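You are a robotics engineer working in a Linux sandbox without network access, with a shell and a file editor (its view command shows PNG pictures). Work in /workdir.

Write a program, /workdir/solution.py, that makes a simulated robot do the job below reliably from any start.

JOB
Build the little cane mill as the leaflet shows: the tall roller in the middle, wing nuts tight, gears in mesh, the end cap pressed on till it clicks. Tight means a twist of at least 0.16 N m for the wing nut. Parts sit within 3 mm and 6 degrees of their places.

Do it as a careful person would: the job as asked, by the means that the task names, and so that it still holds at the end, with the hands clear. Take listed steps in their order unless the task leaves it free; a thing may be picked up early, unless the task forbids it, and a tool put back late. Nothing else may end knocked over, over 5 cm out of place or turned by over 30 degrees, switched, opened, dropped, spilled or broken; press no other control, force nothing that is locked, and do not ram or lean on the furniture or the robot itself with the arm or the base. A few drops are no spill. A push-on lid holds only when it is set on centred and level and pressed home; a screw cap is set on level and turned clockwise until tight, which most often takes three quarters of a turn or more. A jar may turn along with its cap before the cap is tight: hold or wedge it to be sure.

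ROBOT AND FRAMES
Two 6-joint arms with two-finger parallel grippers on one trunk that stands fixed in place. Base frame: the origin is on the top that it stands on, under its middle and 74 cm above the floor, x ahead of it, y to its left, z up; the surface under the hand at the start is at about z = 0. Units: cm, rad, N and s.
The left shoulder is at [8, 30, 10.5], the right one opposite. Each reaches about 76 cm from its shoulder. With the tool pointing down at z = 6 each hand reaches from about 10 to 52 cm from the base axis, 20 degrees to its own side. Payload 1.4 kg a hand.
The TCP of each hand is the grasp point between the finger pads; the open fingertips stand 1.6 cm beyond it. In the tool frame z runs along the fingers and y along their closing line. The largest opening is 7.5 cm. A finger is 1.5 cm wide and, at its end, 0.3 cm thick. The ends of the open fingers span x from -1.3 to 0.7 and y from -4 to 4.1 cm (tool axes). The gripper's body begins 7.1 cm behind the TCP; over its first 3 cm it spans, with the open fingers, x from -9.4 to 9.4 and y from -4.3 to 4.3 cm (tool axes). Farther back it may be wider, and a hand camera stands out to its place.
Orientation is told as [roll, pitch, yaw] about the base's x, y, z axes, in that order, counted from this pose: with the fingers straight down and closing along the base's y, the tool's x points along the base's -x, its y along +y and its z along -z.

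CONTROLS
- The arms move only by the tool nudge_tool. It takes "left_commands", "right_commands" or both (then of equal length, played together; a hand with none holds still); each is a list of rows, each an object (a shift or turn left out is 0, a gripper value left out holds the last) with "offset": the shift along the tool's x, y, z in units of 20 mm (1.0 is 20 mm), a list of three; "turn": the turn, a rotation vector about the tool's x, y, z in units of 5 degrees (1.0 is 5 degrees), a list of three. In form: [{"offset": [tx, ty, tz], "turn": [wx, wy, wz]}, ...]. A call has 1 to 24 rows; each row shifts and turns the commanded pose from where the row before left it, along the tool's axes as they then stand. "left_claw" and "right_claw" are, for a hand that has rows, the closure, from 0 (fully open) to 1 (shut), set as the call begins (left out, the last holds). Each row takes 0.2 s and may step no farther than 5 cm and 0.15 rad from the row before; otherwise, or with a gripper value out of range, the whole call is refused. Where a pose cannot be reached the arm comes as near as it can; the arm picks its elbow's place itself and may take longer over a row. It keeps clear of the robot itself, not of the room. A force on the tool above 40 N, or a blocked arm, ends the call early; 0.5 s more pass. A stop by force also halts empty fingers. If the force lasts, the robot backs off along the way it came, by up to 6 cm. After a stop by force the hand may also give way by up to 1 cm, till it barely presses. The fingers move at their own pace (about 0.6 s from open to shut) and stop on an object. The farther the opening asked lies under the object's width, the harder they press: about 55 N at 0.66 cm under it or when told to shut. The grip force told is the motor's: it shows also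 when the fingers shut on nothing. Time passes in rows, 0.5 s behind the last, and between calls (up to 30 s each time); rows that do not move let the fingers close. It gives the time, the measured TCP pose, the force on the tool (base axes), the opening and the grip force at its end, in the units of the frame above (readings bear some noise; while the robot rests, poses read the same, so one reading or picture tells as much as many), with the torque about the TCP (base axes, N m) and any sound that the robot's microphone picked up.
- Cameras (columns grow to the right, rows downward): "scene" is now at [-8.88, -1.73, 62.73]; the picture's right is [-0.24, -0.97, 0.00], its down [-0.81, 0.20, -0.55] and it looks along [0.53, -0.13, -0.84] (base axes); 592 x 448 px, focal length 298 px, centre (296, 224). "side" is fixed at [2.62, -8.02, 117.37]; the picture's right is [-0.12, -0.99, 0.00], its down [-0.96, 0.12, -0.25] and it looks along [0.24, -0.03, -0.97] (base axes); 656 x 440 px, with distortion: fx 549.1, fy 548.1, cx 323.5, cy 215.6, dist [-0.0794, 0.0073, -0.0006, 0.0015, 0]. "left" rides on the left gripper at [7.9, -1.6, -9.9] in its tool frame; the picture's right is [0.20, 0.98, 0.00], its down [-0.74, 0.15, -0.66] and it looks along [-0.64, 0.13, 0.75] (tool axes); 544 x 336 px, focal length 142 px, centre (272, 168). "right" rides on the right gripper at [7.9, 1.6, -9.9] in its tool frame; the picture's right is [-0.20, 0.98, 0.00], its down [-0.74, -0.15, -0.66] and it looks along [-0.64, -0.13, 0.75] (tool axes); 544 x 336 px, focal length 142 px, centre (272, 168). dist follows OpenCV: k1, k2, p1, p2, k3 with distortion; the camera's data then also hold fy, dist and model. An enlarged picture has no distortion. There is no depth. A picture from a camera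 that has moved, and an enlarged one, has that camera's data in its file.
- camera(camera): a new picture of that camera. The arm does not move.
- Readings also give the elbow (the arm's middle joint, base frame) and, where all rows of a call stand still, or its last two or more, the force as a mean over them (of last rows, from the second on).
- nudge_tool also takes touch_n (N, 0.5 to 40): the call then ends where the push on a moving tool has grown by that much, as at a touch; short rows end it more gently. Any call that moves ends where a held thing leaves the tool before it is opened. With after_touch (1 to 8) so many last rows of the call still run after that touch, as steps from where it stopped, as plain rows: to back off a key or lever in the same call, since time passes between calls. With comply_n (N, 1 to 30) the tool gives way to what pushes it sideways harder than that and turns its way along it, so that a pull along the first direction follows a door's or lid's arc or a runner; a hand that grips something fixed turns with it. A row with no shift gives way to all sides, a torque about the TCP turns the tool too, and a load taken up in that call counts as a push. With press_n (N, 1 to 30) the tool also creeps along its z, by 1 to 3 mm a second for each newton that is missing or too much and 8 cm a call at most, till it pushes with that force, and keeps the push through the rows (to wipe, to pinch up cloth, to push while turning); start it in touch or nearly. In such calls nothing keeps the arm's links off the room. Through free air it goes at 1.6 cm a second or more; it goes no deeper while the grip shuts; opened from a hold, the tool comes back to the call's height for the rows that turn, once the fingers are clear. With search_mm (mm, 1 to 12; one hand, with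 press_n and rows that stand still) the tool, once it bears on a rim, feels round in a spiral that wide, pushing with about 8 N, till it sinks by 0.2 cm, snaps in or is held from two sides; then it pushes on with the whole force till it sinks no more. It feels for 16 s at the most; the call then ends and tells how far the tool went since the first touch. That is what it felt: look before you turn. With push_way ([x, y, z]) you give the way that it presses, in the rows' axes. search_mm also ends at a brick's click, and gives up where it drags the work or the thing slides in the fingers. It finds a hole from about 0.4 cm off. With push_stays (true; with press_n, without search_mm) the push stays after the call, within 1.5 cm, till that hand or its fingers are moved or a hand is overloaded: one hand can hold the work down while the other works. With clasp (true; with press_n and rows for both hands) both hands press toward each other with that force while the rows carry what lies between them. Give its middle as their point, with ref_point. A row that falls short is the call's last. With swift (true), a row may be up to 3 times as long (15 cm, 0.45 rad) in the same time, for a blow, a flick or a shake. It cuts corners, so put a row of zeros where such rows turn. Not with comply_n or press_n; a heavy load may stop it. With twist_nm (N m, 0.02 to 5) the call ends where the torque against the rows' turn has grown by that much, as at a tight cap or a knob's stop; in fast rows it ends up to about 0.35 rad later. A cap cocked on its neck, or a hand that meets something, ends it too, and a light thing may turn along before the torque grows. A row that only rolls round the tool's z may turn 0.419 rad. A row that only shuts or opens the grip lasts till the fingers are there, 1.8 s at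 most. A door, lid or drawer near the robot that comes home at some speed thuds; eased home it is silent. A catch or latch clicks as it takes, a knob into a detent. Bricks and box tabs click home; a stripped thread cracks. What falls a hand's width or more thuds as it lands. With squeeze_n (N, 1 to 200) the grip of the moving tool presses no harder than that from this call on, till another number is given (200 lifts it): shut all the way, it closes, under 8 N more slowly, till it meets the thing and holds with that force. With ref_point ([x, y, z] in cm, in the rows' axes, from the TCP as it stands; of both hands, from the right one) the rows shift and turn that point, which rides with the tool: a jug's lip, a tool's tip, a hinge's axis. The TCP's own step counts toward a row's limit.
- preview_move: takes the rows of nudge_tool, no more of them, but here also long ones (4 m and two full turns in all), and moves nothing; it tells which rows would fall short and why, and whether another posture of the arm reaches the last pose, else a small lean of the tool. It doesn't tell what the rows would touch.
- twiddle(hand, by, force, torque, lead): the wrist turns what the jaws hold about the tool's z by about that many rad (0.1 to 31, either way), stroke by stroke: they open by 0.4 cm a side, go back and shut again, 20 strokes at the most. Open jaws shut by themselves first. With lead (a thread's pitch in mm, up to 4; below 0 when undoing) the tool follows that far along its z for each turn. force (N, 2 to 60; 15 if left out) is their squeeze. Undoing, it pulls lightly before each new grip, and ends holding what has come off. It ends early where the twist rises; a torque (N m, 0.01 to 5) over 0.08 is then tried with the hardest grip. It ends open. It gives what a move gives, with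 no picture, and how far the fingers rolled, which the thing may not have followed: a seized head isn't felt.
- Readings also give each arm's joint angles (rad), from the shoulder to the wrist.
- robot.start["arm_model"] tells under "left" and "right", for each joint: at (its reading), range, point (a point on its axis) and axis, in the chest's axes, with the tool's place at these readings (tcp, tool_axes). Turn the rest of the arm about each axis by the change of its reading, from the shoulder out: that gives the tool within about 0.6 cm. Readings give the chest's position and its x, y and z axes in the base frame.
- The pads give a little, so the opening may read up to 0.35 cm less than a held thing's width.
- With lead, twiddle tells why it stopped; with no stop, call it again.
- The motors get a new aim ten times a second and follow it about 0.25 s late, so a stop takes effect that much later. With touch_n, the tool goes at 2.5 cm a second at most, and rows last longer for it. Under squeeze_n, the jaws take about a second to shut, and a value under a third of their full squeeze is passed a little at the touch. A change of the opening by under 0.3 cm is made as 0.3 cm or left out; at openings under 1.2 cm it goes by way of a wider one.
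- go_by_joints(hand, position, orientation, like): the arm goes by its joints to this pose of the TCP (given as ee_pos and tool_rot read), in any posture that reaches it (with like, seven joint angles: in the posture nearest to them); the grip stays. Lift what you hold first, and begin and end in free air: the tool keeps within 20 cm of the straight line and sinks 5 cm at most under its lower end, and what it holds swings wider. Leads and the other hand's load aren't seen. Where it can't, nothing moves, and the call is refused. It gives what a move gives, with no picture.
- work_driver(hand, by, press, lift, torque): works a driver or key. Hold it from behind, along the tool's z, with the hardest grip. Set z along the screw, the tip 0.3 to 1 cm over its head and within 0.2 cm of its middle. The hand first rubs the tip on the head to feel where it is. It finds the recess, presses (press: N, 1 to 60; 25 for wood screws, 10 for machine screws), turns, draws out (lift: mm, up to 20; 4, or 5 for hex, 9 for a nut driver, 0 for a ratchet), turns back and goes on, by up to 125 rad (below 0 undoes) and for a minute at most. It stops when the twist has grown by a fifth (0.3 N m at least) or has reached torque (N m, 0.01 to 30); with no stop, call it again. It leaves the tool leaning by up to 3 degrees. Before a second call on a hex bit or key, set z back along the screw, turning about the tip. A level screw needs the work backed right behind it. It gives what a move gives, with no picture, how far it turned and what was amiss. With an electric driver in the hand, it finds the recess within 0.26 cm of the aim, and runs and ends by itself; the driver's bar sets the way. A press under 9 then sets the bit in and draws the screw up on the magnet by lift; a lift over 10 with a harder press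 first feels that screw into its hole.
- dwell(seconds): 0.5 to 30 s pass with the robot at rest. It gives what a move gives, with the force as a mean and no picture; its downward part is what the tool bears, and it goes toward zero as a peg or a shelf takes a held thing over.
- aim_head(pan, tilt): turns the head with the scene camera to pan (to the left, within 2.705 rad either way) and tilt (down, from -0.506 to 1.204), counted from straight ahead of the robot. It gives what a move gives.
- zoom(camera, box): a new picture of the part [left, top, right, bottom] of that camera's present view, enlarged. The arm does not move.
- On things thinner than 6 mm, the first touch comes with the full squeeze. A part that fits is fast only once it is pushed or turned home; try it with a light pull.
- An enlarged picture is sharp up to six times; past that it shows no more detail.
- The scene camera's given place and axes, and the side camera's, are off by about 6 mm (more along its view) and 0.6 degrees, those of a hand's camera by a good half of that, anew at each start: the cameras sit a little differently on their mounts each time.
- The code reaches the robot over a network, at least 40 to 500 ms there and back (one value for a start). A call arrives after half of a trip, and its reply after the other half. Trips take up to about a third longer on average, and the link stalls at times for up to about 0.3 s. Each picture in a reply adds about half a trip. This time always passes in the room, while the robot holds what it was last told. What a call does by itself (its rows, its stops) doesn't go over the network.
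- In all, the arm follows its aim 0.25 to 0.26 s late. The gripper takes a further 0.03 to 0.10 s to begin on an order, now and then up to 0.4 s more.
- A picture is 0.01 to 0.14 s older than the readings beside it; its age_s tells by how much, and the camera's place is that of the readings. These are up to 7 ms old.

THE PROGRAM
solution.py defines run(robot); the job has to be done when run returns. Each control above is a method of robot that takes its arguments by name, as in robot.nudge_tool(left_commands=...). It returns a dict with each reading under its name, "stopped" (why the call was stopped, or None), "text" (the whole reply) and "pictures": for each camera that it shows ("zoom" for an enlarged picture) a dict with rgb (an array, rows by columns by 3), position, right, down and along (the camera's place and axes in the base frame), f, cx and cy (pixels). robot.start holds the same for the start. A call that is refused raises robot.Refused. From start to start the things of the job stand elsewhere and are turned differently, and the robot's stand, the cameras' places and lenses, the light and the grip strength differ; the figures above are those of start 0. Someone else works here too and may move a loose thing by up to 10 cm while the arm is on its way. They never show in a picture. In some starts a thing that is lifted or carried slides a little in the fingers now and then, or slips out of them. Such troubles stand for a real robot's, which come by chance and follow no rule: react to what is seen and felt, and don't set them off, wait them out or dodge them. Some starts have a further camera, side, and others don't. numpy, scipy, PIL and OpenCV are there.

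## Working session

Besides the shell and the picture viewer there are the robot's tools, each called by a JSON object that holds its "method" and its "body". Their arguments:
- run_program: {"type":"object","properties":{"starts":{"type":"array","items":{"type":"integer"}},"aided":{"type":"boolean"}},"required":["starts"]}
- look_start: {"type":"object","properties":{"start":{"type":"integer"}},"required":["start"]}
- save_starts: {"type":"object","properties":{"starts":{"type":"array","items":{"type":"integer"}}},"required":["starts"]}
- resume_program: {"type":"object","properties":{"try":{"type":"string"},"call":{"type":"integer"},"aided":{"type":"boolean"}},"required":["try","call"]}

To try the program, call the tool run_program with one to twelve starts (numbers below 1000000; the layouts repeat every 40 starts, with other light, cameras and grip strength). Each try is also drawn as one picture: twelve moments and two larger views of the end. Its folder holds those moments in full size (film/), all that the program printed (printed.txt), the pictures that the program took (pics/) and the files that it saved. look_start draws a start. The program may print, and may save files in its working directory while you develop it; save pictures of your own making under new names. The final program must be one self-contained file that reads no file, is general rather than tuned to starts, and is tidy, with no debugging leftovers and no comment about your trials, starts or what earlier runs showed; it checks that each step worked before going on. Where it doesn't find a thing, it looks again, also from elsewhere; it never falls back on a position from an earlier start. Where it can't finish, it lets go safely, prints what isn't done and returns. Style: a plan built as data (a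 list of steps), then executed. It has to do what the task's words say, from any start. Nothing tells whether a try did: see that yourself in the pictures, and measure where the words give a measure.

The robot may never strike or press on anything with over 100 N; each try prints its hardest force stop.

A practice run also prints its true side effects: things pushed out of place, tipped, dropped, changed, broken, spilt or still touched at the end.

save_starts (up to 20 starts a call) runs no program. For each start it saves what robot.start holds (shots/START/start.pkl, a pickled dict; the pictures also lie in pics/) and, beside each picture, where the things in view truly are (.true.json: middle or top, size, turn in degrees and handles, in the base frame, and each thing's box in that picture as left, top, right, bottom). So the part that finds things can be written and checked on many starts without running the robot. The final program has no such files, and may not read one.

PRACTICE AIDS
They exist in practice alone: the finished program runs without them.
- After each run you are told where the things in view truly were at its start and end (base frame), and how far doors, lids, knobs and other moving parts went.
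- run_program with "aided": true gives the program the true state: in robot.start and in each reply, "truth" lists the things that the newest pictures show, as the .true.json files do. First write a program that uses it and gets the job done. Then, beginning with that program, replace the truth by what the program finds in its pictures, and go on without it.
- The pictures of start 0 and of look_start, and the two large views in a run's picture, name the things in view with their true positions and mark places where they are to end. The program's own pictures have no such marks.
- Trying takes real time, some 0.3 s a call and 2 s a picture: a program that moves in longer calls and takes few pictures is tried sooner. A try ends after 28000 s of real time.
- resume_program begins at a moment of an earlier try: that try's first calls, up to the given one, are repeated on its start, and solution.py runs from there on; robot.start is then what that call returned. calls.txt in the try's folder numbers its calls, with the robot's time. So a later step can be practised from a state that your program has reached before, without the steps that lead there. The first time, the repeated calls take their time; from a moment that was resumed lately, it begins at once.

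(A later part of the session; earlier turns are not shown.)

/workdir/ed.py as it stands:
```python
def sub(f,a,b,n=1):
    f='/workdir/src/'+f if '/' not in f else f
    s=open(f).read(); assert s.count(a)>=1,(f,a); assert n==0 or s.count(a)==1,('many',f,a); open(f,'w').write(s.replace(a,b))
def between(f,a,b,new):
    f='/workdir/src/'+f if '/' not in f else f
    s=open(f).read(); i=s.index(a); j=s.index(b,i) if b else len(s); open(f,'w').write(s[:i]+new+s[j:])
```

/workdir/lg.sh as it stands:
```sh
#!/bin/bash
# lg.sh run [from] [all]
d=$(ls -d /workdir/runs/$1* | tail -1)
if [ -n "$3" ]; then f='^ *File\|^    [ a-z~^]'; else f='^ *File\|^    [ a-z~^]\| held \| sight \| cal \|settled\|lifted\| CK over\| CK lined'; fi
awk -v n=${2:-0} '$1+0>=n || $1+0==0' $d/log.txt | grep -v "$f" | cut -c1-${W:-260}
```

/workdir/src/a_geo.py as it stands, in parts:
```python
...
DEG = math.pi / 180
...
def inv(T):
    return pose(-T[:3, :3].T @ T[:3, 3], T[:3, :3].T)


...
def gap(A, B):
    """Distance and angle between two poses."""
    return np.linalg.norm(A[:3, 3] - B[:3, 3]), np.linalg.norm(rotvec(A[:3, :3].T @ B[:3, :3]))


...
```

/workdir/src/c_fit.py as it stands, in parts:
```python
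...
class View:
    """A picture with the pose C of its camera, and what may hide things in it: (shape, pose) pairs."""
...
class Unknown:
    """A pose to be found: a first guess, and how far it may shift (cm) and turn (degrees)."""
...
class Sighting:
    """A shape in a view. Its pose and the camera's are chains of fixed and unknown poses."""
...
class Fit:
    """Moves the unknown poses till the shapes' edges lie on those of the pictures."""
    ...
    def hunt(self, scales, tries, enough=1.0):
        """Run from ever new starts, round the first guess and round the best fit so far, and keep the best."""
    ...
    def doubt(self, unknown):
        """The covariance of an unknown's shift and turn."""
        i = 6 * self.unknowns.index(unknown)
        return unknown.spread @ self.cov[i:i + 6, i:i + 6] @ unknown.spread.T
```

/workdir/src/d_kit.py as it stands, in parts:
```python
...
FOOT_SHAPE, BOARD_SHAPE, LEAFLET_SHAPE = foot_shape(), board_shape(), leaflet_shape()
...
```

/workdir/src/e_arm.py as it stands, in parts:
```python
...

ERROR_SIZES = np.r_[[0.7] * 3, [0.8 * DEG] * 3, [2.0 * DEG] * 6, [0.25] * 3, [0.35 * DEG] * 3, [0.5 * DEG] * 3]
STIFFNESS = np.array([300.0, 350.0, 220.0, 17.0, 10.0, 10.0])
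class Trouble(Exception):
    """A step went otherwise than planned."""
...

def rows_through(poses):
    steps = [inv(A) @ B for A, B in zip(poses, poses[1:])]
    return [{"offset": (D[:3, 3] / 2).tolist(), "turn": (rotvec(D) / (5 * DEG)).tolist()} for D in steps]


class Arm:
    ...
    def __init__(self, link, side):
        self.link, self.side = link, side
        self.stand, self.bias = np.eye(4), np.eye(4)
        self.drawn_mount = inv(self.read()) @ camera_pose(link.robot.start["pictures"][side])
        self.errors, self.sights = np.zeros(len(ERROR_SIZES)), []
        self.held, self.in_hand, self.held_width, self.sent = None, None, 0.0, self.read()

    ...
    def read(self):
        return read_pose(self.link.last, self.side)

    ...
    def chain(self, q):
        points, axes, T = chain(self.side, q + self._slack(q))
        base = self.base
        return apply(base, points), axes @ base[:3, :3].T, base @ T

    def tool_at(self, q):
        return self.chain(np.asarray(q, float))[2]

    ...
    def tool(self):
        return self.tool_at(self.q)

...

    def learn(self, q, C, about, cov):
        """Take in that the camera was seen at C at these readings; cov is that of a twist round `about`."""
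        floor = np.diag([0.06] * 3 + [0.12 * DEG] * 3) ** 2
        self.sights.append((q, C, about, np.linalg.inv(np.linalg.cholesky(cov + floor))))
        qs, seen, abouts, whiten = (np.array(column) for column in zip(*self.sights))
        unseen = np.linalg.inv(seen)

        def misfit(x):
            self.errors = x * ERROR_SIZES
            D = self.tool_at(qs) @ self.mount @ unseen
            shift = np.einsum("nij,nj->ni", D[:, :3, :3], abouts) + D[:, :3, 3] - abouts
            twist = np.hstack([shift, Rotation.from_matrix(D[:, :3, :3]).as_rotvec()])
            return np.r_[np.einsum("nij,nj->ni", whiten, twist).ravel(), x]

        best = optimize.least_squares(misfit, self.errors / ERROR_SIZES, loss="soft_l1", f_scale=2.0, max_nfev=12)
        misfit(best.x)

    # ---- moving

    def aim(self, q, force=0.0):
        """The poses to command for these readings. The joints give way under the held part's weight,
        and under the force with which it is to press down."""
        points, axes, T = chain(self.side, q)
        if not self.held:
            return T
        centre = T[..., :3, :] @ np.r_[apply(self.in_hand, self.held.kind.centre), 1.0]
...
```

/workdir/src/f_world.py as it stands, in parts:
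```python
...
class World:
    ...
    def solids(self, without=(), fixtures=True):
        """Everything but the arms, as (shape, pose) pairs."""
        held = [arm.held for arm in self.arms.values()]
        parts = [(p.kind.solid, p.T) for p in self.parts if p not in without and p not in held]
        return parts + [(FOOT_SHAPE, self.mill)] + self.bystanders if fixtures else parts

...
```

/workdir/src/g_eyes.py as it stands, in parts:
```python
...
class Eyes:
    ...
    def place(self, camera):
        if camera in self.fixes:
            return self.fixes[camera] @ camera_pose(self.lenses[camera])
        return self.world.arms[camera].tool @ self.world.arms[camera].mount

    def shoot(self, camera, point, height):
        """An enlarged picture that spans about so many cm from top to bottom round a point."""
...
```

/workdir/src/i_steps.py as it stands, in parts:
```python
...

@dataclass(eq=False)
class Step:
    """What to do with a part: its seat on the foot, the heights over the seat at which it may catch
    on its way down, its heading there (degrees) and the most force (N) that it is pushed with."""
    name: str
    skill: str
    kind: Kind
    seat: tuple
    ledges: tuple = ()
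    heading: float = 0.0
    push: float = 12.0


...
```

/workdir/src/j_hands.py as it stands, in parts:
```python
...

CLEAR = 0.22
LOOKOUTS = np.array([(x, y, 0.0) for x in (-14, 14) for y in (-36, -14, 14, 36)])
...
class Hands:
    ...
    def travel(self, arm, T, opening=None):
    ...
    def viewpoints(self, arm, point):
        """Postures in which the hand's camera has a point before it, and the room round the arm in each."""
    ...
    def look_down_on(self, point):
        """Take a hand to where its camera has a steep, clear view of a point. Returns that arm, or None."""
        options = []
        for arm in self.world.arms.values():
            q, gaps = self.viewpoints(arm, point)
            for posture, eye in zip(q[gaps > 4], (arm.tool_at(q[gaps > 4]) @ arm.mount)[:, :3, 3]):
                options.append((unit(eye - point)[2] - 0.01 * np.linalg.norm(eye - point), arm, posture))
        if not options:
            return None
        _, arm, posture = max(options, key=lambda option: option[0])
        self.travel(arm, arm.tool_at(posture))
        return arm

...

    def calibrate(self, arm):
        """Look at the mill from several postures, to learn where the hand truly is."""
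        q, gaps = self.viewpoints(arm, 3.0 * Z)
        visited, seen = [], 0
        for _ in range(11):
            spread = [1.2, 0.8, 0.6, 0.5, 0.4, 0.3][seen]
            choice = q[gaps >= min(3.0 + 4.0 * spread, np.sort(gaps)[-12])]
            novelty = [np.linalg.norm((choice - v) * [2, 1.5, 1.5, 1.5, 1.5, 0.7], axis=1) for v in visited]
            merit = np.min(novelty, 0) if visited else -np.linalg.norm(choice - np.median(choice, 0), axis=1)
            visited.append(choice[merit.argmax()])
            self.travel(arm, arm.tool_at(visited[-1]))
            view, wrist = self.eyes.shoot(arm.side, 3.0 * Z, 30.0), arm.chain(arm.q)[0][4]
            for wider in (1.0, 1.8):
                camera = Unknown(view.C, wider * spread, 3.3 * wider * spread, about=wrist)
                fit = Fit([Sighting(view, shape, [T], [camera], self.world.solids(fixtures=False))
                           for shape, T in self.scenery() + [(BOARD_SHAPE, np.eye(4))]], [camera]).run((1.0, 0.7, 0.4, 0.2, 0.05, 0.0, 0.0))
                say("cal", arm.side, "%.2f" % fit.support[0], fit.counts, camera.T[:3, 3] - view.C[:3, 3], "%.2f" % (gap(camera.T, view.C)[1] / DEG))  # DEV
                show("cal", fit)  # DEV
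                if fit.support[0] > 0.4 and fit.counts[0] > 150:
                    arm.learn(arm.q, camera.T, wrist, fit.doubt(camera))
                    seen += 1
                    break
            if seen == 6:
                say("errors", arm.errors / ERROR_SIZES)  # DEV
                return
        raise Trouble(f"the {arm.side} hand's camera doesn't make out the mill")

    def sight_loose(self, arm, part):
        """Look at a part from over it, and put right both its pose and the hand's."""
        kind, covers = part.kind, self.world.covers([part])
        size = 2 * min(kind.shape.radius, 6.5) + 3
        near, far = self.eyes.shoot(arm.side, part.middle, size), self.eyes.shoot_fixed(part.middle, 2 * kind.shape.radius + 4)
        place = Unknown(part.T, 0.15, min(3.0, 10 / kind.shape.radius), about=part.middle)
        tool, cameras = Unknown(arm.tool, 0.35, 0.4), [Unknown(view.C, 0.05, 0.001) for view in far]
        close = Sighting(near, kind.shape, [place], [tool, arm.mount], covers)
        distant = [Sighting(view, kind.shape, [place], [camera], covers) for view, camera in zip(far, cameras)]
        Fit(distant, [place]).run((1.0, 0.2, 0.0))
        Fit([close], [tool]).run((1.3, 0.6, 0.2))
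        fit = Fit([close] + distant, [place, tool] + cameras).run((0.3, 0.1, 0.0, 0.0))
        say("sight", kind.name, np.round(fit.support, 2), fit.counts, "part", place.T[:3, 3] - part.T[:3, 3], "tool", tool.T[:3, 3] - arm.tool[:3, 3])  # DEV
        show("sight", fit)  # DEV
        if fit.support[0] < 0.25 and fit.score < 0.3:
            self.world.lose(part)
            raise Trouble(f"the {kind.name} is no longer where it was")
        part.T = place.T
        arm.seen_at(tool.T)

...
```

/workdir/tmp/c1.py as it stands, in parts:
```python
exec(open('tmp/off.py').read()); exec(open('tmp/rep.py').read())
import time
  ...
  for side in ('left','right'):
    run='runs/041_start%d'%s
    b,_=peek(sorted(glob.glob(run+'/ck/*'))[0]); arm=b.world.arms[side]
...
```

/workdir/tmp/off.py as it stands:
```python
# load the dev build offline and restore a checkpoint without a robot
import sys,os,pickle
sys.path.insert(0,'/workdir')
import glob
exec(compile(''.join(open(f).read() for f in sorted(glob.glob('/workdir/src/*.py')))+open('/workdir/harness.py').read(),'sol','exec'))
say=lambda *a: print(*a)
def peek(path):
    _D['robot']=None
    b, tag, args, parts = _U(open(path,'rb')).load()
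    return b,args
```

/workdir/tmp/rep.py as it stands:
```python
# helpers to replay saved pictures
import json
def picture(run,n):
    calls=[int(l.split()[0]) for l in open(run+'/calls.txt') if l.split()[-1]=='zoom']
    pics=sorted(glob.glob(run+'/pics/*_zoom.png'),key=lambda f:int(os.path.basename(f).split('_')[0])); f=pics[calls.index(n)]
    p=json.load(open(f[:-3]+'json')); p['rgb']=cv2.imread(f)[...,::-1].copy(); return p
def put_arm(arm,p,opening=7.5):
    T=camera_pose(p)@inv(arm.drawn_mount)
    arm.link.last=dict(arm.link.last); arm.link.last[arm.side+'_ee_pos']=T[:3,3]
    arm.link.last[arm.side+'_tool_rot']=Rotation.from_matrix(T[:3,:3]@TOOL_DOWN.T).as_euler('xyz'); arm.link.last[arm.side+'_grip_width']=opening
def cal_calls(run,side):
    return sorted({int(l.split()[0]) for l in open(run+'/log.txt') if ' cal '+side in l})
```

```bash
cd /workdir && python3 - <<'E'
from ed import *
between('e_arm.py','    def learn(self, q, C, about, cov):','    # ---- moving','''    def camera_at(self, q):
        return self.tool_at(q) @ self.mount

    def learn(self, sights):
        """Fit the errors to some sights. Returns how far each then disagrees, in units of its doubt."""
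        qs, seen, abouts = (np.array([getattr(sight, name) for sight in sights]) for name in ("q", "C", "about"))
        floor = np.diag([0.06] * 3 + [0.12 * DEG] * 3) ** 2
        whiten, unseen = np.linalg.inv(np.linalg.cholesky([sight.cov + floor for sight in sights])), np.linalg.inv(seen)

        def misfits(x):
            self.errors = x * ERROR_SIZES
            D = self.camera_at(qs) @ unseen
            shift = np.einsum("nij,nj->ni", D[:, :3, :3], abouts) + D[:, :3, 3] - abouts
            return np.einsum("nij,nj->ni", whiten, np.hstack([shift, Rotation.from_matrix(D[:, :3, :3]).as_rotvec()]))

        def softened(x):
            each = misfits(x)
            return np.r_[(each / (1 + (each ** 2).mean(1, keepdims=True) / 4) ** 0.25).ravel(), x]

        return np.sqrt((misfits(optimize.least_squares(softened, self.errors / ERROR_SIZES, max_nfev=15).x) ** 2).mean(1))

''')
sub('e_arm.py','self.errors, self.sights = np.zeros(len(ERROR_SIZES)), []','self.errors = np.zeros(len(ERROR_SIZES))')
sub('e_arm.py','[0.25] * 3, [0.35','[0.28, 0.28, 0.38], [0.35')
sub('e_arm.py','''def rows_through(poses):''','''@dataclass(eq=False)
class Sight:
    """By a view taken at the readings q, the camera was at C; cov is the doubt of that, as a twist round `about`."""
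    view: View
    q: np.ndarray
    C: np.ndarray
    about: np.ndarray
    cov: np.ndarray
    score: float


def rows_through(poses):''')
sub('g_eyes.py','return self.world.arms[camera].tool @ self.world.arms[camera].mount','return self.world.arms[camera].camera_at(self.world.arms[camera].q)')
sub('j_hands.py','(arm.tool_at(q[gaps > 4]) @ arm.mount)[:, :3, 3]','arm.camera_at(q[gaps > 4])[:, :3, 3]')
between('j_hands.py','    def calibrate(self, arm):','    def sight_loose','''    def locate_camera(self, arm, view, q, spread):
        wrist, covers = arm.chain(q)[0][4], self.world.solids(fixtures=False)
        camera = Unknown(arm.camera_at(q), spread, 3.3 * spread, about=wrist)
        fit = Fit([Sighting(view, shape, [T], [camera], covers) for shape, T in ((FOOT_SHAPE, self.world.mill), (BOARD_SHAPE, np.eye(4)))],
                  [camera]).hunt((1.0, 0.5, 0.2, 0.05, 0.0, 0.0), round(3 + 6 * spread))
        say("cal", arm.side, np.round(fit.support, 2), fit.counts, camera.T[:3, 3] - camera.guess[:3, 3], "%.2f" % (gap(camera.T, camera.guess)[1] / DEG))  # DEV
        show("cal", fit)  # DEV
        return Sight(view, q, camera.T, wrist, fit.doubt(camera), fit.score * (fit.counts[0] > 150))

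    def reconcile(self, arm, sights):
        """Fit each view anew, starting from what the others tell. Returns the sights that agree."""
        for i, sight in enumerate(sights):
            arm.learn([other for other in sights if other is not sight and other.score > CLEAR])
            sights[i] = max(sight, self.locate_camera(arm, sight.view, sight.q, 0.5), key=lambda one: one.score)
        clear = [sight for sight in sights if sight.score > CLEAR]
        say("misfits", arm.learn(clear))  # DEV
        return [sight for sight, misfit in zip(clear, arm.learn(clear)) if misfit < 2.5]

    def calibrate(self, arm):
        """Look at the mill from several postures, to learn where the hand truly is."""
        q, gaps = self.viewpoints(arm, 3.0 * Z)
        sights, good = [], []
        while len(good) < 6 and len(sights) < 12:
            spread = [1.3, 0.9, 0.7, 0.6, 0.5, 0.5][len(good)]
            choice = q[gaps >= min(3.0 + 4.0 * spread, np.sort(gaps)[-12])]
            novelty = [np.linalg.norm((choice - sight.q) * [2, 1.5, 1.5, 1.5, 1.5, 0.7], axis=1) for sight in sights]
            merit = np.min(novelty, 0) if sights else -np.linalg.norm(choice - np.median(choice, 0), axis=1)
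            self.travel(arm, arm.tool_at(choice[merit.argmax()]))
            sights.append(self.locate_camera(arm, self.eyes.shoot(arm.side, 3.0 * Z, 30.0), arm.q, spread))
            good = [sight for sight in sights if sight.score > CLEAR]
            if len(good) >= 6:
                good = self.reconcile(arm, sights)
            if good:
                arm.learn(good)
        say("errors", arm.errors / ERROR_SIZES)  # DEV
        if len(good) < 4:
            raise Trouble(f"the {arm.side} hand's camera doesn't make out the mill")

''')
sub('j_hands.py','CLEAR = 0.22','CLEAR = 0.33')
E
cat > tmp/c2.py <<'E'
exec(open('tmp/off.py').read()); exec(open('tmp/rep.py').read())
show=lambda *a:0
say=lambda *a: print(*a,flush=True) if a[0]!='cal' else 0
for s in map(int,sys.argv[1:]):
  for side in ('left','right'):
    run='runs/041_start%d'%s
    b,_=peek(sorted(glob.glob(run+'/ck/*'))[0]); arm=b.world.arms[side]; sights=[]; good=[]
    for n in cal_calls(run,side):
        p=picture(run,n); put_arm(arm,p); view=View(p,arm.tool@arm.mount,side,arm.covers(False))
        sights.append(b.locate_camera(arm,view,arm.q,[1.3, 0.9, 0.7, 0.6, 0.5, 0.5][min(5,len(good))])); good=[x for x in sights if x.score>CLEAR]
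        if good: m=arm.learn(good)
    print(s,side,np.round([x.score for x in sights],2),m); good=b.reconcile(arm,sights); arm.learn(good)
    print('   ',np.round([x.score for x in sights],2),np.round(arm.errors/ERROR_SIZES,1))
E
export OMP_NUM_THREADS=1 OPENBLAS_NUM_THREADS=1; python3 tmp/c2.py 80 81 82 83 > tmp/a.txt & python3 tmp/c2.py 89 106 110 117 > tmp/b.txt; wait; cat tmp/a.txt tmp/b.txt
```

```text
80 left [0.56 0.55 0.64 0.61 0.46 0.62] [1.21 1.51 0.54 0.51 0.46 0.57]
misfits [1.2  1.51 0.53 0.51 0.47 0.56]
    [0.56 0.55 0.64 0.61 0.46 0.62] [-0.8  0.7 -0.2  0.3 -1.1 -0.  -0.1 -0.1  0.1 -0.6 -0.6  2.6  0.5  0.8 -2.4 -0.3  0.   0.5  0.4  0.1  0.1]
80 right [0.62 0.64 0.7  0.52 0.64 0.59] [0.93 0.41 0.44 0.96 0.43 2.93]
misfits [0.94 0.39 0.45 0.99 0.41 2.87]
    [0.62 0.64 0.7  0.52 0.64 0.59] [-1.   1.7 -0.5 -0.  -0.5  0.2  0.5 -0.2 -0.1 -0.7  1.7 -0.   0.8  1.8  0.8 -0.9 -0.1 -0.3  0.5  0.1  0.2]
81 left [0.49 0.48 0.58 0.47 0.52 0.56] [1.1  0.36 0.5  0.8  0.77 0.68]
misfits [1.09 0.35 0.49 0.8  0.76 0.68]
    [0.49 0.48 0.58 0.47 0.52 0.56] [ 0.1  0.1 -0.5  0.7 -0.7  0.1  0.2 -0.1 -0.   0.8  0.2  0.1 -0.1  0.7  0.7 -0.3  0.   0.   0.5  0.2  0.4]
81 right [0.56 0.5  0.74 0.53 0.64 0.59] [4.62 0.79 0.7  0.81 0.72 0.37]
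misfits [0.95 0.69 0.64 0.8  0.61 0.39]
    [0.63 0.5  0.74 0.53 0.64 0.6 ] [ 1.1 -0.3 -0.7 -0.1 -0.2  0.   0.1 -0.  -0.5  1.9  0.1  0.3  0.1 -0.1  0.4  1.  -0.1 -0.1  0.4  0.4  0.2]
82 left [0.58 0.54 0.66 0.51 0.49 0.54] [0.67 1.24 0.59 1.1  0.83 0.48]
misfits [0.67 1.25 0.59 1.1  0.83 0.48]
    [0.58 0.54 0.66 0.51 0.49 0.54] [-1.8  1.  -0.3  0.5 -1.1 -0.  -0.  -0.1 -0.1 -1.6  0.3 -1.5 -0.5  0.6  0.1  0.4 -0.2 -0.4  1.   0.1 -0.2]
82 right [0.6  0.74 0.46 0.64 0.63 0.71] [1.22 1.   0.51 0.6  0.46 0.67]
misfits [1.23 1.   0.56 0.6  0.46 0.66]
    [0.6  0.74 0.46 0.64 0.63 0.71] [ 0.5  0.1 -0.3 -0.3 -0.9 -0.2 -0.5  0.   0.2  0.4 -1.   0.2  0.1  0.2 -0.1  0.3  0.4  0.4  0.2  0.  -0. ]
83 left [0.49 0.7  0.55 0.47 0.51 0.53] [0.56 0.82 0.71 1.03 0.72 1.21]
misfits [0.44 0.85 0.75 0.84 0.73 1.07]
    [0.49 0.7  0.55 0.48 0.51 0.53] [-1.4  0.5 -0.2  0.2 -1.5 -0.  -0.1  0.4  0.1 -0.7 -0.1  0.7  1.1  1.1 -0.3 -0.5 -0.4 -0.6  0.7 -0.   0.2]
83 right [0.53 0.45 0.69 0.53 0.69 0.5 ] [0.87 0.87 0.68 0.45 0.38 1.  ]
misfits [0.97 0.95 0.83 0.41 0.44 0.85]
    [0.53 0.45 0.69 0.54 0.69 0.5 ] [-0.6  0.6 -0.6 -0.  -1.3  0.   0.1  0.1  0.   0.2  0.6  1.4  0.7 -0.3 -0.8  0.3 -0.5 -0.4  0.5  0.   0. ]
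89 left [0.51 0.56 0.46 0.45 0.54 0.56] [0.8  1.36 0.8  1.02 1.33 0.64]
misfits [0.82 1.36 0.81 1.01 1.35 0.64]
    [0.51 0.56 0.46 0.45 0.54 0.56] [ 1.7 -0.7 -0.5  0.5 -1.6  0.1  0.3  0.4  0.   0.7  0.8 -1.  -0.8  0.2 -1.7  0.1  0.4  0.4  0.4 -0.2  0.1]
89 right [0.6  0.62 0.55 0.65 0.61 0.58] [1.63 5.53 0.58 0.68 0.72 0.75]
misfits [1.15 0.94 0.71 0.76 0.78 0.63]
    [0.6  0.69 0.55 0.65 0.61 0.58] [-0.4 -1.  -0.2 -0.1 -1.8 -0.  -0.   0.1  0.3 -1.6 -0.3 -0.5 -0.4 -0.2  0.8  0.8 -0.3 -0.2  0.8  0.2 -0.2]
106 left [0.57 0.69 0.53 0.56 0.61 0.69] [1.18 0.97 0.67 0.8  0.47 0.98]
misfits [1.19 0.96 0.67 0.8  0.49 0.98]
    [0.57 0.69 0.53 0.56 0.61 0.69] [ 0.1  1.1 -0.6  0.1 -1.4 -0.1 -0.2  0.2  0.  -0.4 -0.7 -1.1 -0.3  0.5 -0.6 -0.4 -0.1 -0.2  0.6  0.1  0.3]
106 right [0.53 0.71 0.68 0.42 0.61 0.52] [1.12 0.36 0.52 0.62 0.51 0.94]
misfits [1.12 0.35 0.52 0.61 0.51 0.94]
    [0.53 0.71 0.68 0.42 0.61 0.52] [ 0.1  1.4 -0.2 -0.2 -1.4  0.1  0.1  0.1  0.  -0.2  0.7 -0.5  0.5  0.2  0.  -1.1 -0.1 -0.4  0.8  0.3  0.1]
110 left [0.5  0.54 0.44 0.42 0.6  0.51] [0.46 0.55 0.88 1.11 0.6  1.65]
misfits [0.46 0.55 0.88 1.11 0.6  1.65]
    [0.5  0.54 0.44 0.42 0.61 0.51] [-0.8 -0.2 -0.1  0.3 -1.8 -0.  -0.   0.4  0.2 -1.   0.  -0.9  0.8  1.3 -0.6  0.5  0.6 -0.   0.5 -0.1  0. ]
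110 right [0.55 0.45 0.72 0.52 0.59 0.56] [0.82 0.58 0.46 0.94 0.62 0.75]
misfits [0.82 0.58 0.46 0.95 0.62 0.75]
    [0.55 0.45 0.72 0.52 0.59 0.56] [-1.2 -0.4 -0.3 -0.3 -1.3 -0.  -0.1  0.3 -0.2 -0.9 -0.2  0.1 -0.1  0.3  1.7 -0.  -0.2 -0.1  0.4  0.3  0.1]
117 left [0.5  0.48 0.44 0.43 0.46 0.55] [0.74 1.18 7.89 0.54 0.57 2.  ]
misfits [0.66 0.6  0.37 0.55 0.51 1.64]
    [0.5  0.48 0.55 0.43 0.46 0.55] [-1.1  0.5 -0.2  0.7 -0.5 -0.1 -0.2 -0.4  0.2 -1.2 -0.4 -0.7 -0.  -0.4  0.5 -0.9  0.2 -0.   0.7  0.1  0.2]
117 right [0.59 0.54 0.75 0.56 0.65 0.61] [2.08 1.4  0.74 1.03 0.58 0.86]
misfits [2.18 0.7  0.69 0.96 0.8  0.82]
    [0.59 0.54 0.76 0.56 0.65 0.61] [-4.2 -0.  -0.5 -0.6 -0.9 -0.1 -0.1  0.  -0.5 -2.7 -0.1  1.  -0.2  0.  -0.7 -0.3 -0.5 -0.1  0.3  0.2 -0.4]
```

```bash
cd /workdir && W=170 ./lg.sh 041_start81 795 | awk '$1<=905' | grep -v still | head -70
```

```text
 795 2769   off [ 0.05 -0.02  0.88] [-0.21  0.34  0.44]
 802 2779   off [0.1  0.04 0.33] [ 0.24 -0.37  0.12]
 803 2781    down 0 [-0.01  0.01  5.06] [-0.14  0.28  0.36] [1.1, 0.7, -0.4] 
 804 2782    down 0 [-0.04  0.02  4.21] [-0.13  0.15  0.34] [1.0, 0.6, -0.2] 
 805 2785    down 0 [-0.08  0.11  3.05] [-0.13  0.14  0.46] [1.6, 1.4, -0.7] 
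 806 2788    down 0 [-0.09  0.17  1.82] [-0.08  0.17  0.59] [1.4, -0.2, -0.3] 
 807 2795    down 0 [-0.11  0.13  0.53] [-0.33  0.15  0.52] [2.6, 2.3, 0.4] 
 808 2799    down 0 [-0.1   0.13 -0.02] [-0.24  0.21  0.44] [0.4, 0.8, 4.3] 
 810 2818    down 0 [-0.01  0.02  0.02] [ 0.17 -0.24  0.06] [2.1, 1.7, 2.2] 
 811 2823    down 3 [ 0.01 -0.02 -0.05] [ 0.04  0.   -0.16] [-1.0, 1.3, 3.6] 
 813 2833 opened [-0.14 -0.02 -0.14] [ 0.14 -0.05  0.05]
 817 2837 seen gear [0.57 0.52] [0.57 0.6  0.5 ] [223, 302, 154] place [0.02 0.02 0.  ] [ 0.15  0.15 -0.67] tool [0.06 0.01 0.04] 0.1
 818 2838 TRUE [([32.6, -12.0, 13.5], -151.0, 0), ([47.0, -44.5, 2.4], -141.0, 0), ([47.7, -54.4, 2.4], 81.0, 0)]
 818 2838 CK step mesh the right gear
 820 2840 mill 0.71 [245, 165] [-0.05  0.02 -0.  ] -0.11
 824 2847 turn side roller ['-34:0.42', '-32:0.42', '-14:0.24', '2:0.26', '23:0.42', '24:0.42'] -> 25.8 [242, 250]
 826 2850 turn gear ['-12:0.16', '-9:0.19', '0:0.61', '0:0.61', '0:0.61', '8:0.18'] -> -0.6 [450, 450]
 826 2850 route mesh the right gear right 1.6 [ 14.48 -32.49   1.25] tilt 0 w 2.4 lean 20 [-0.24  0.42  2.99]
 836 2873 at grip None [-0.02 -0.    0.04] open 4.11/4.20 [-1.3, -0.1, 2.6]
 837 2877 gripped 2.11 of 2.35 59.7 [-1.2, -0.6, 2.4]
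 847 2898   off [-0.32 -0.02  1.17] [-0.59  0.28  0.21]
 852 2906   off [0.04 0.03 0.26] [ 0.3   0.14 -0.08]
 853 2909    down 0 [-0.03  0.03  0.63] [-0.17  0.15 -0.12] [1.6, 0.9, -0.1] 
 854 2913    down 0 [-0.02 -0.02 -0.04] [-0.07  0.2  -0.2 ] [2.4, 1.0, 2.9] 
 856 2930    down 0 [ 0.02 -0.01  1.09] [ 0.19 -0.57 -0.08] [-0.4, 0.3, 8.3] 
 857 2939    down 3 [-0.09  0.1   1.08] [ 0.36  0.01 -0.14] [-0.3, -1.0, 3.2] 
 858 2955    down 6 [0.05 0.02 1.07] [ 0.35  0.3  -0.24] [-1.9, -0.8, 6.9] 
 859 2976    down 9 [0.   0.07 1.  ] [ 0.58 -0.06 -0.69] [-2.2, -1.1, 12.0] 
 860 2995    down 12 [-0.02  0.09  0.96] [ 0.37  0.17 -1.19] [-1.6, -1.5, 15.4] 
 860 2995 TROUBLE the gear doesn't go down 
 860 2995 CK step mesh the right gear
 865 3022    down 0 [-0.01 -0.09  1.65] [0.04 0.11 0.22] [1.6, 1.6, -1.7] 
 866 3024    down 0 [-0.04 -0.06  0.52] [ 0.24 -0.01  0.22] [0.4, 0.1, -1.3] 
 867 3025    down 0 [-0.15 -0.14 -0.04] [0.14 0.04 0.28] [0.0, 0.7, 2.6] 
 868 3027    down 3 [-0.2  -0.18 -0.08] [-0.11  0.06  0.29] [0.3, -2.3, 3.9] 
 870 3029 opened [-0.01  0.19 -0.13] [ 0.04 -0.35 -0.39]
 875 3039 mill 0.71 [245, 308] [-0.03  0.03 -0.  ] -0.06
 885 3048 mill 0.71 [245, 308] [-0.03  0.03 -0.  ] -0.06
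 887 3050 turn side roller ['-16:0.45', '-14:0.46', '-13:0.46', '-11:0.45', '12:0.25', '32:0.34'] -> 11.7 [242, 245]
 889 3053 turn gear ['-12:0.16', '-9:0.19', '-0:0.61', '-0:0.61', '0:0.61', '8:0.19'] -> -0.6 [450, 450]
 889 3053 route mesh the right gear right 1.6 [-18.  12.   0.] tilt 0 w 2.4 lean 20 [-0.24  0.42  2.99]
 900 3071 at grip None [-0.03  0.03  0.02] open 4.11/4.20 [-0.5, 0.6, 1.2]
 901 3073 gripped 2.11 of 2.35 60.0 [-0.2, -0.4, 3.2]
```

```bash
cd /workdir && for s in 81 83 89; do awk '/CK step mesh/{p=1} /CK step put on the crank/{p=0} p' runs/041_start$s/log.txt | grep "down\|turn side\|CK step" | cut -c1-120 | tail -22; done | grep -v "down 0 \[.* [2-9]\.[0-9 ][0-9 ]\]"
```

```text
 858 2955    down 6 [0.05 0.02 1.07] [ 0.35  0.3  -0.24] [-1.9, -0.8, 6.9] 
 859 2976    down 9 [0.   0.07 1.  ] [ 0.58 -0.06 -0.69] [-2.2, -1.1, 12.0] 
 860 2995    down 12 [-0.02  0.09  0.96] [ 0.37  0.17 -1.19] [-1.6, -1.5, 15.4] 
 860 2995 TROUBLE the gear doesn't go down 
 860 2995 CK step mesh the right gear
 865 3022    down 0 [-0.01 -0.09  1.65] [0.04 0.11 0.22] [1.6, 1.6, -1.7] 
 866 3024    down 0 [-0.04 -0.06  0.52] [ 0.24 -0.01  0.22] [0.4, 0.1, -1.3] 
 867 3025    down 0 [-0.15 -0.14 -0.04] [0.14 0.04 0.28] [0.0, 0.7, 2.6] 
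 868 3027    down 3 [-0.2  -0.18 -0.08] [-0.11  0.06  0.29] [0.3, -2.3, 3.9] 
 887 3050 turn side roller ['-16:0.45', '-14:0.46', '-13:0.46', '-11:0.45', '12:0.25', '32:0.34'] -> 11.7 [242, 245]
 918 3109    down 0 [-0.04  0.14  0.69] [ 0.06  0.22 -0.08] [1.8, -1.4, 0.0] 
 919 3117    down 0 [-0.05  0.05  0.08] [-0.18  0.29 -0.21] [0.8, 0.9, -0.3] 
 921 3135    down 0 [ 0.03 -0.07  0.77] [ 0.02  0.17 -0.29] [1.2, 4.0, 0.4] 
 922 3143    down 0 [-0.   -0.05  0.05] [ 0.15 -0.09 -0.33] [1.2, 1.0, 3.0] 
 923 3152    down 3 [-0.03 -0.03  0.02] [ 0.15 -0.1  -0.33] [0.0, 0.2, 4.4] 
 930 3174 CK step mesh the left gear
 936 3183 turn side roller ['-21:0.46', '-20:0.46', '-19:0.46', '2:0.25', '9:0.25', '38:0.44'] -> -19.3 [242, 251]
 971 3272    down 0 [-0.06 -0.01  0.49] [-0.17  0.34  0.09] [-0.7, -1.3, -2.4] 
 972 3281    down 0 [-0.09  0.05 -0.25] [-0.18  0.17  0.05] [1.6, 0.7, 0.5] 
 974 3305    down 0 [-0.08  0.03  0.74] [-0.2   0.17 -0.32] [1.2, 2.2, 0.2] 
 975 3309    down 0 [ 0.02 -0.01 -0.01] [-0.1   0.1  -0.21] [1.4, 1.0, 3.9] 
 976 3319    down 3 [-0.02 -0.02 -0.04] [ 0.26 -0.1  -0.29] [-2.6, -2.1, 3.6] 
 776 2144 CK step mesh the right gear
 782 2152 turn side roller ['-42:0.43', '-12:0.29', '2:0.38', '10:0.44', '13:0.45', '15:0.45'] -> 14.9 [241, 244]
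 808 2188    down 0 [-0.   -0.    0.51] [-0.03  0.03  0.2 ] [1.9, 0.5, 0.5] 
 809 2193    down 0 [ 0.01  0.   -0.16] [-0.15  0.05  0.27] [-1.5, -1.0, -2.6] 
 811 2207    down 0 [ 0.06 -0.09  0.78] [-0.04  0.21 -0.26] [3.3, 1.7, 0.6] 
 812 2213    down 0 [0.03 0.   0.04] [ 0.07  0.24 -0.39] [0.8, 0.0, -0.6] 
 813 2217    down 3 [ 0.02 -0.01 -0.05] [-0.1   0.24 -0.39] [-3.3, -2.0, 0.1] 
 820 2229 CK step mesh the left gear
 826 2236 turn side roller ['-42:0.37', '-7:0.32', '2:0.41', '6:0.44', '8:0.45', '11:0.44'] -> 23.4 [242, 245]
 862 2284    down 0 [-0.01 -0.04  0.5 ] [-0.06  0.09  0.14] [3.1, 3.2, 0.8] 
 863 2290    down 0 [ 0.   -0.05 -0.2 ] [-0.17 -0.16  0.06] [1.1, 0.9, 0.0] 
 865 2305    down 0 [ 0.03 -0.11  0.68] [-0.3  -0.06  0.11] [1.0, 1.5, 0.5] 
 866 2310    down 0 [-0.02 -0.08  0.03] [-0.11  0.06  0.08] [2.0, 2.3, 1.7] 
 867 2315    down 3 [-0.06 -0.04 -0.05] [0.14 0.16 0.4 ] [-2.0, -3.3, -0.4] 
 754 2165 CK step mesh the right gear
 760 2173 turn side roller ['-21:0.51', '-20:0.52', '-18:0.52', '-16:0.50', '9:0.24', '38:0.51'] -> -20.1 [273, 102]
 787 2216    down 0 [-0.07 -0.02  0.64] [ 0.07 -0.02 -0.05] [3.4, 2.2, 1.2] 
 788 2221    down 0 [-0.08  0.03 -0.07] [0.12 0.17 0.01] [2.0, 1.3, -0.8] 
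 790 2235    down 0 [-0.07 -0.01  0.82] [-0.03 -0.09 -0.24] [0.3, 0.8, 0.4] 
 791 2242    down 0 [-0.09 -0.03  0.04] [-0.02 -0.24 -0.39] [2.9, 1.0, 1.8] 
 792 2247    down 3 [-0.1  -0.03 -0.01] [-0.14 -0.2  -0.3 ] [-1.0, -0.9, 1.5] 
 799 2259 CK step mesh the left gear
 805 2266 turn side roller ['-36:0.50', '-25:0.35', '-9:0.29', '4:0.31', '20:0.50', '22:0.51'] -> -23.3 [242, 102]
 836 2308    down 0 [0.04 0.02 0.64] [0.22 0.07 0.34] [0.8, 0.4, 0.4] 
 837 2313    down 0 [ 0.02  0.07 -0.09] [0.09 0.26 0.34] [1.4, 0.7, -0.8] 
 839 2330    down 0 [-0.05  0.07  0.74] [-0.02  0.09 -0.08] [1.2, 1.2, -0.7] 
 840 2339    down 0 [0.01 0.04 0.07] [ 0.15 -0.23 -0.17] [2.1, 1.2, 5.7] 
 841 2346    down 3 [0.03 0.02 0.03] [ 0.07 -0.3  -0.15] [2.4, 1.7, 8.6] 
```

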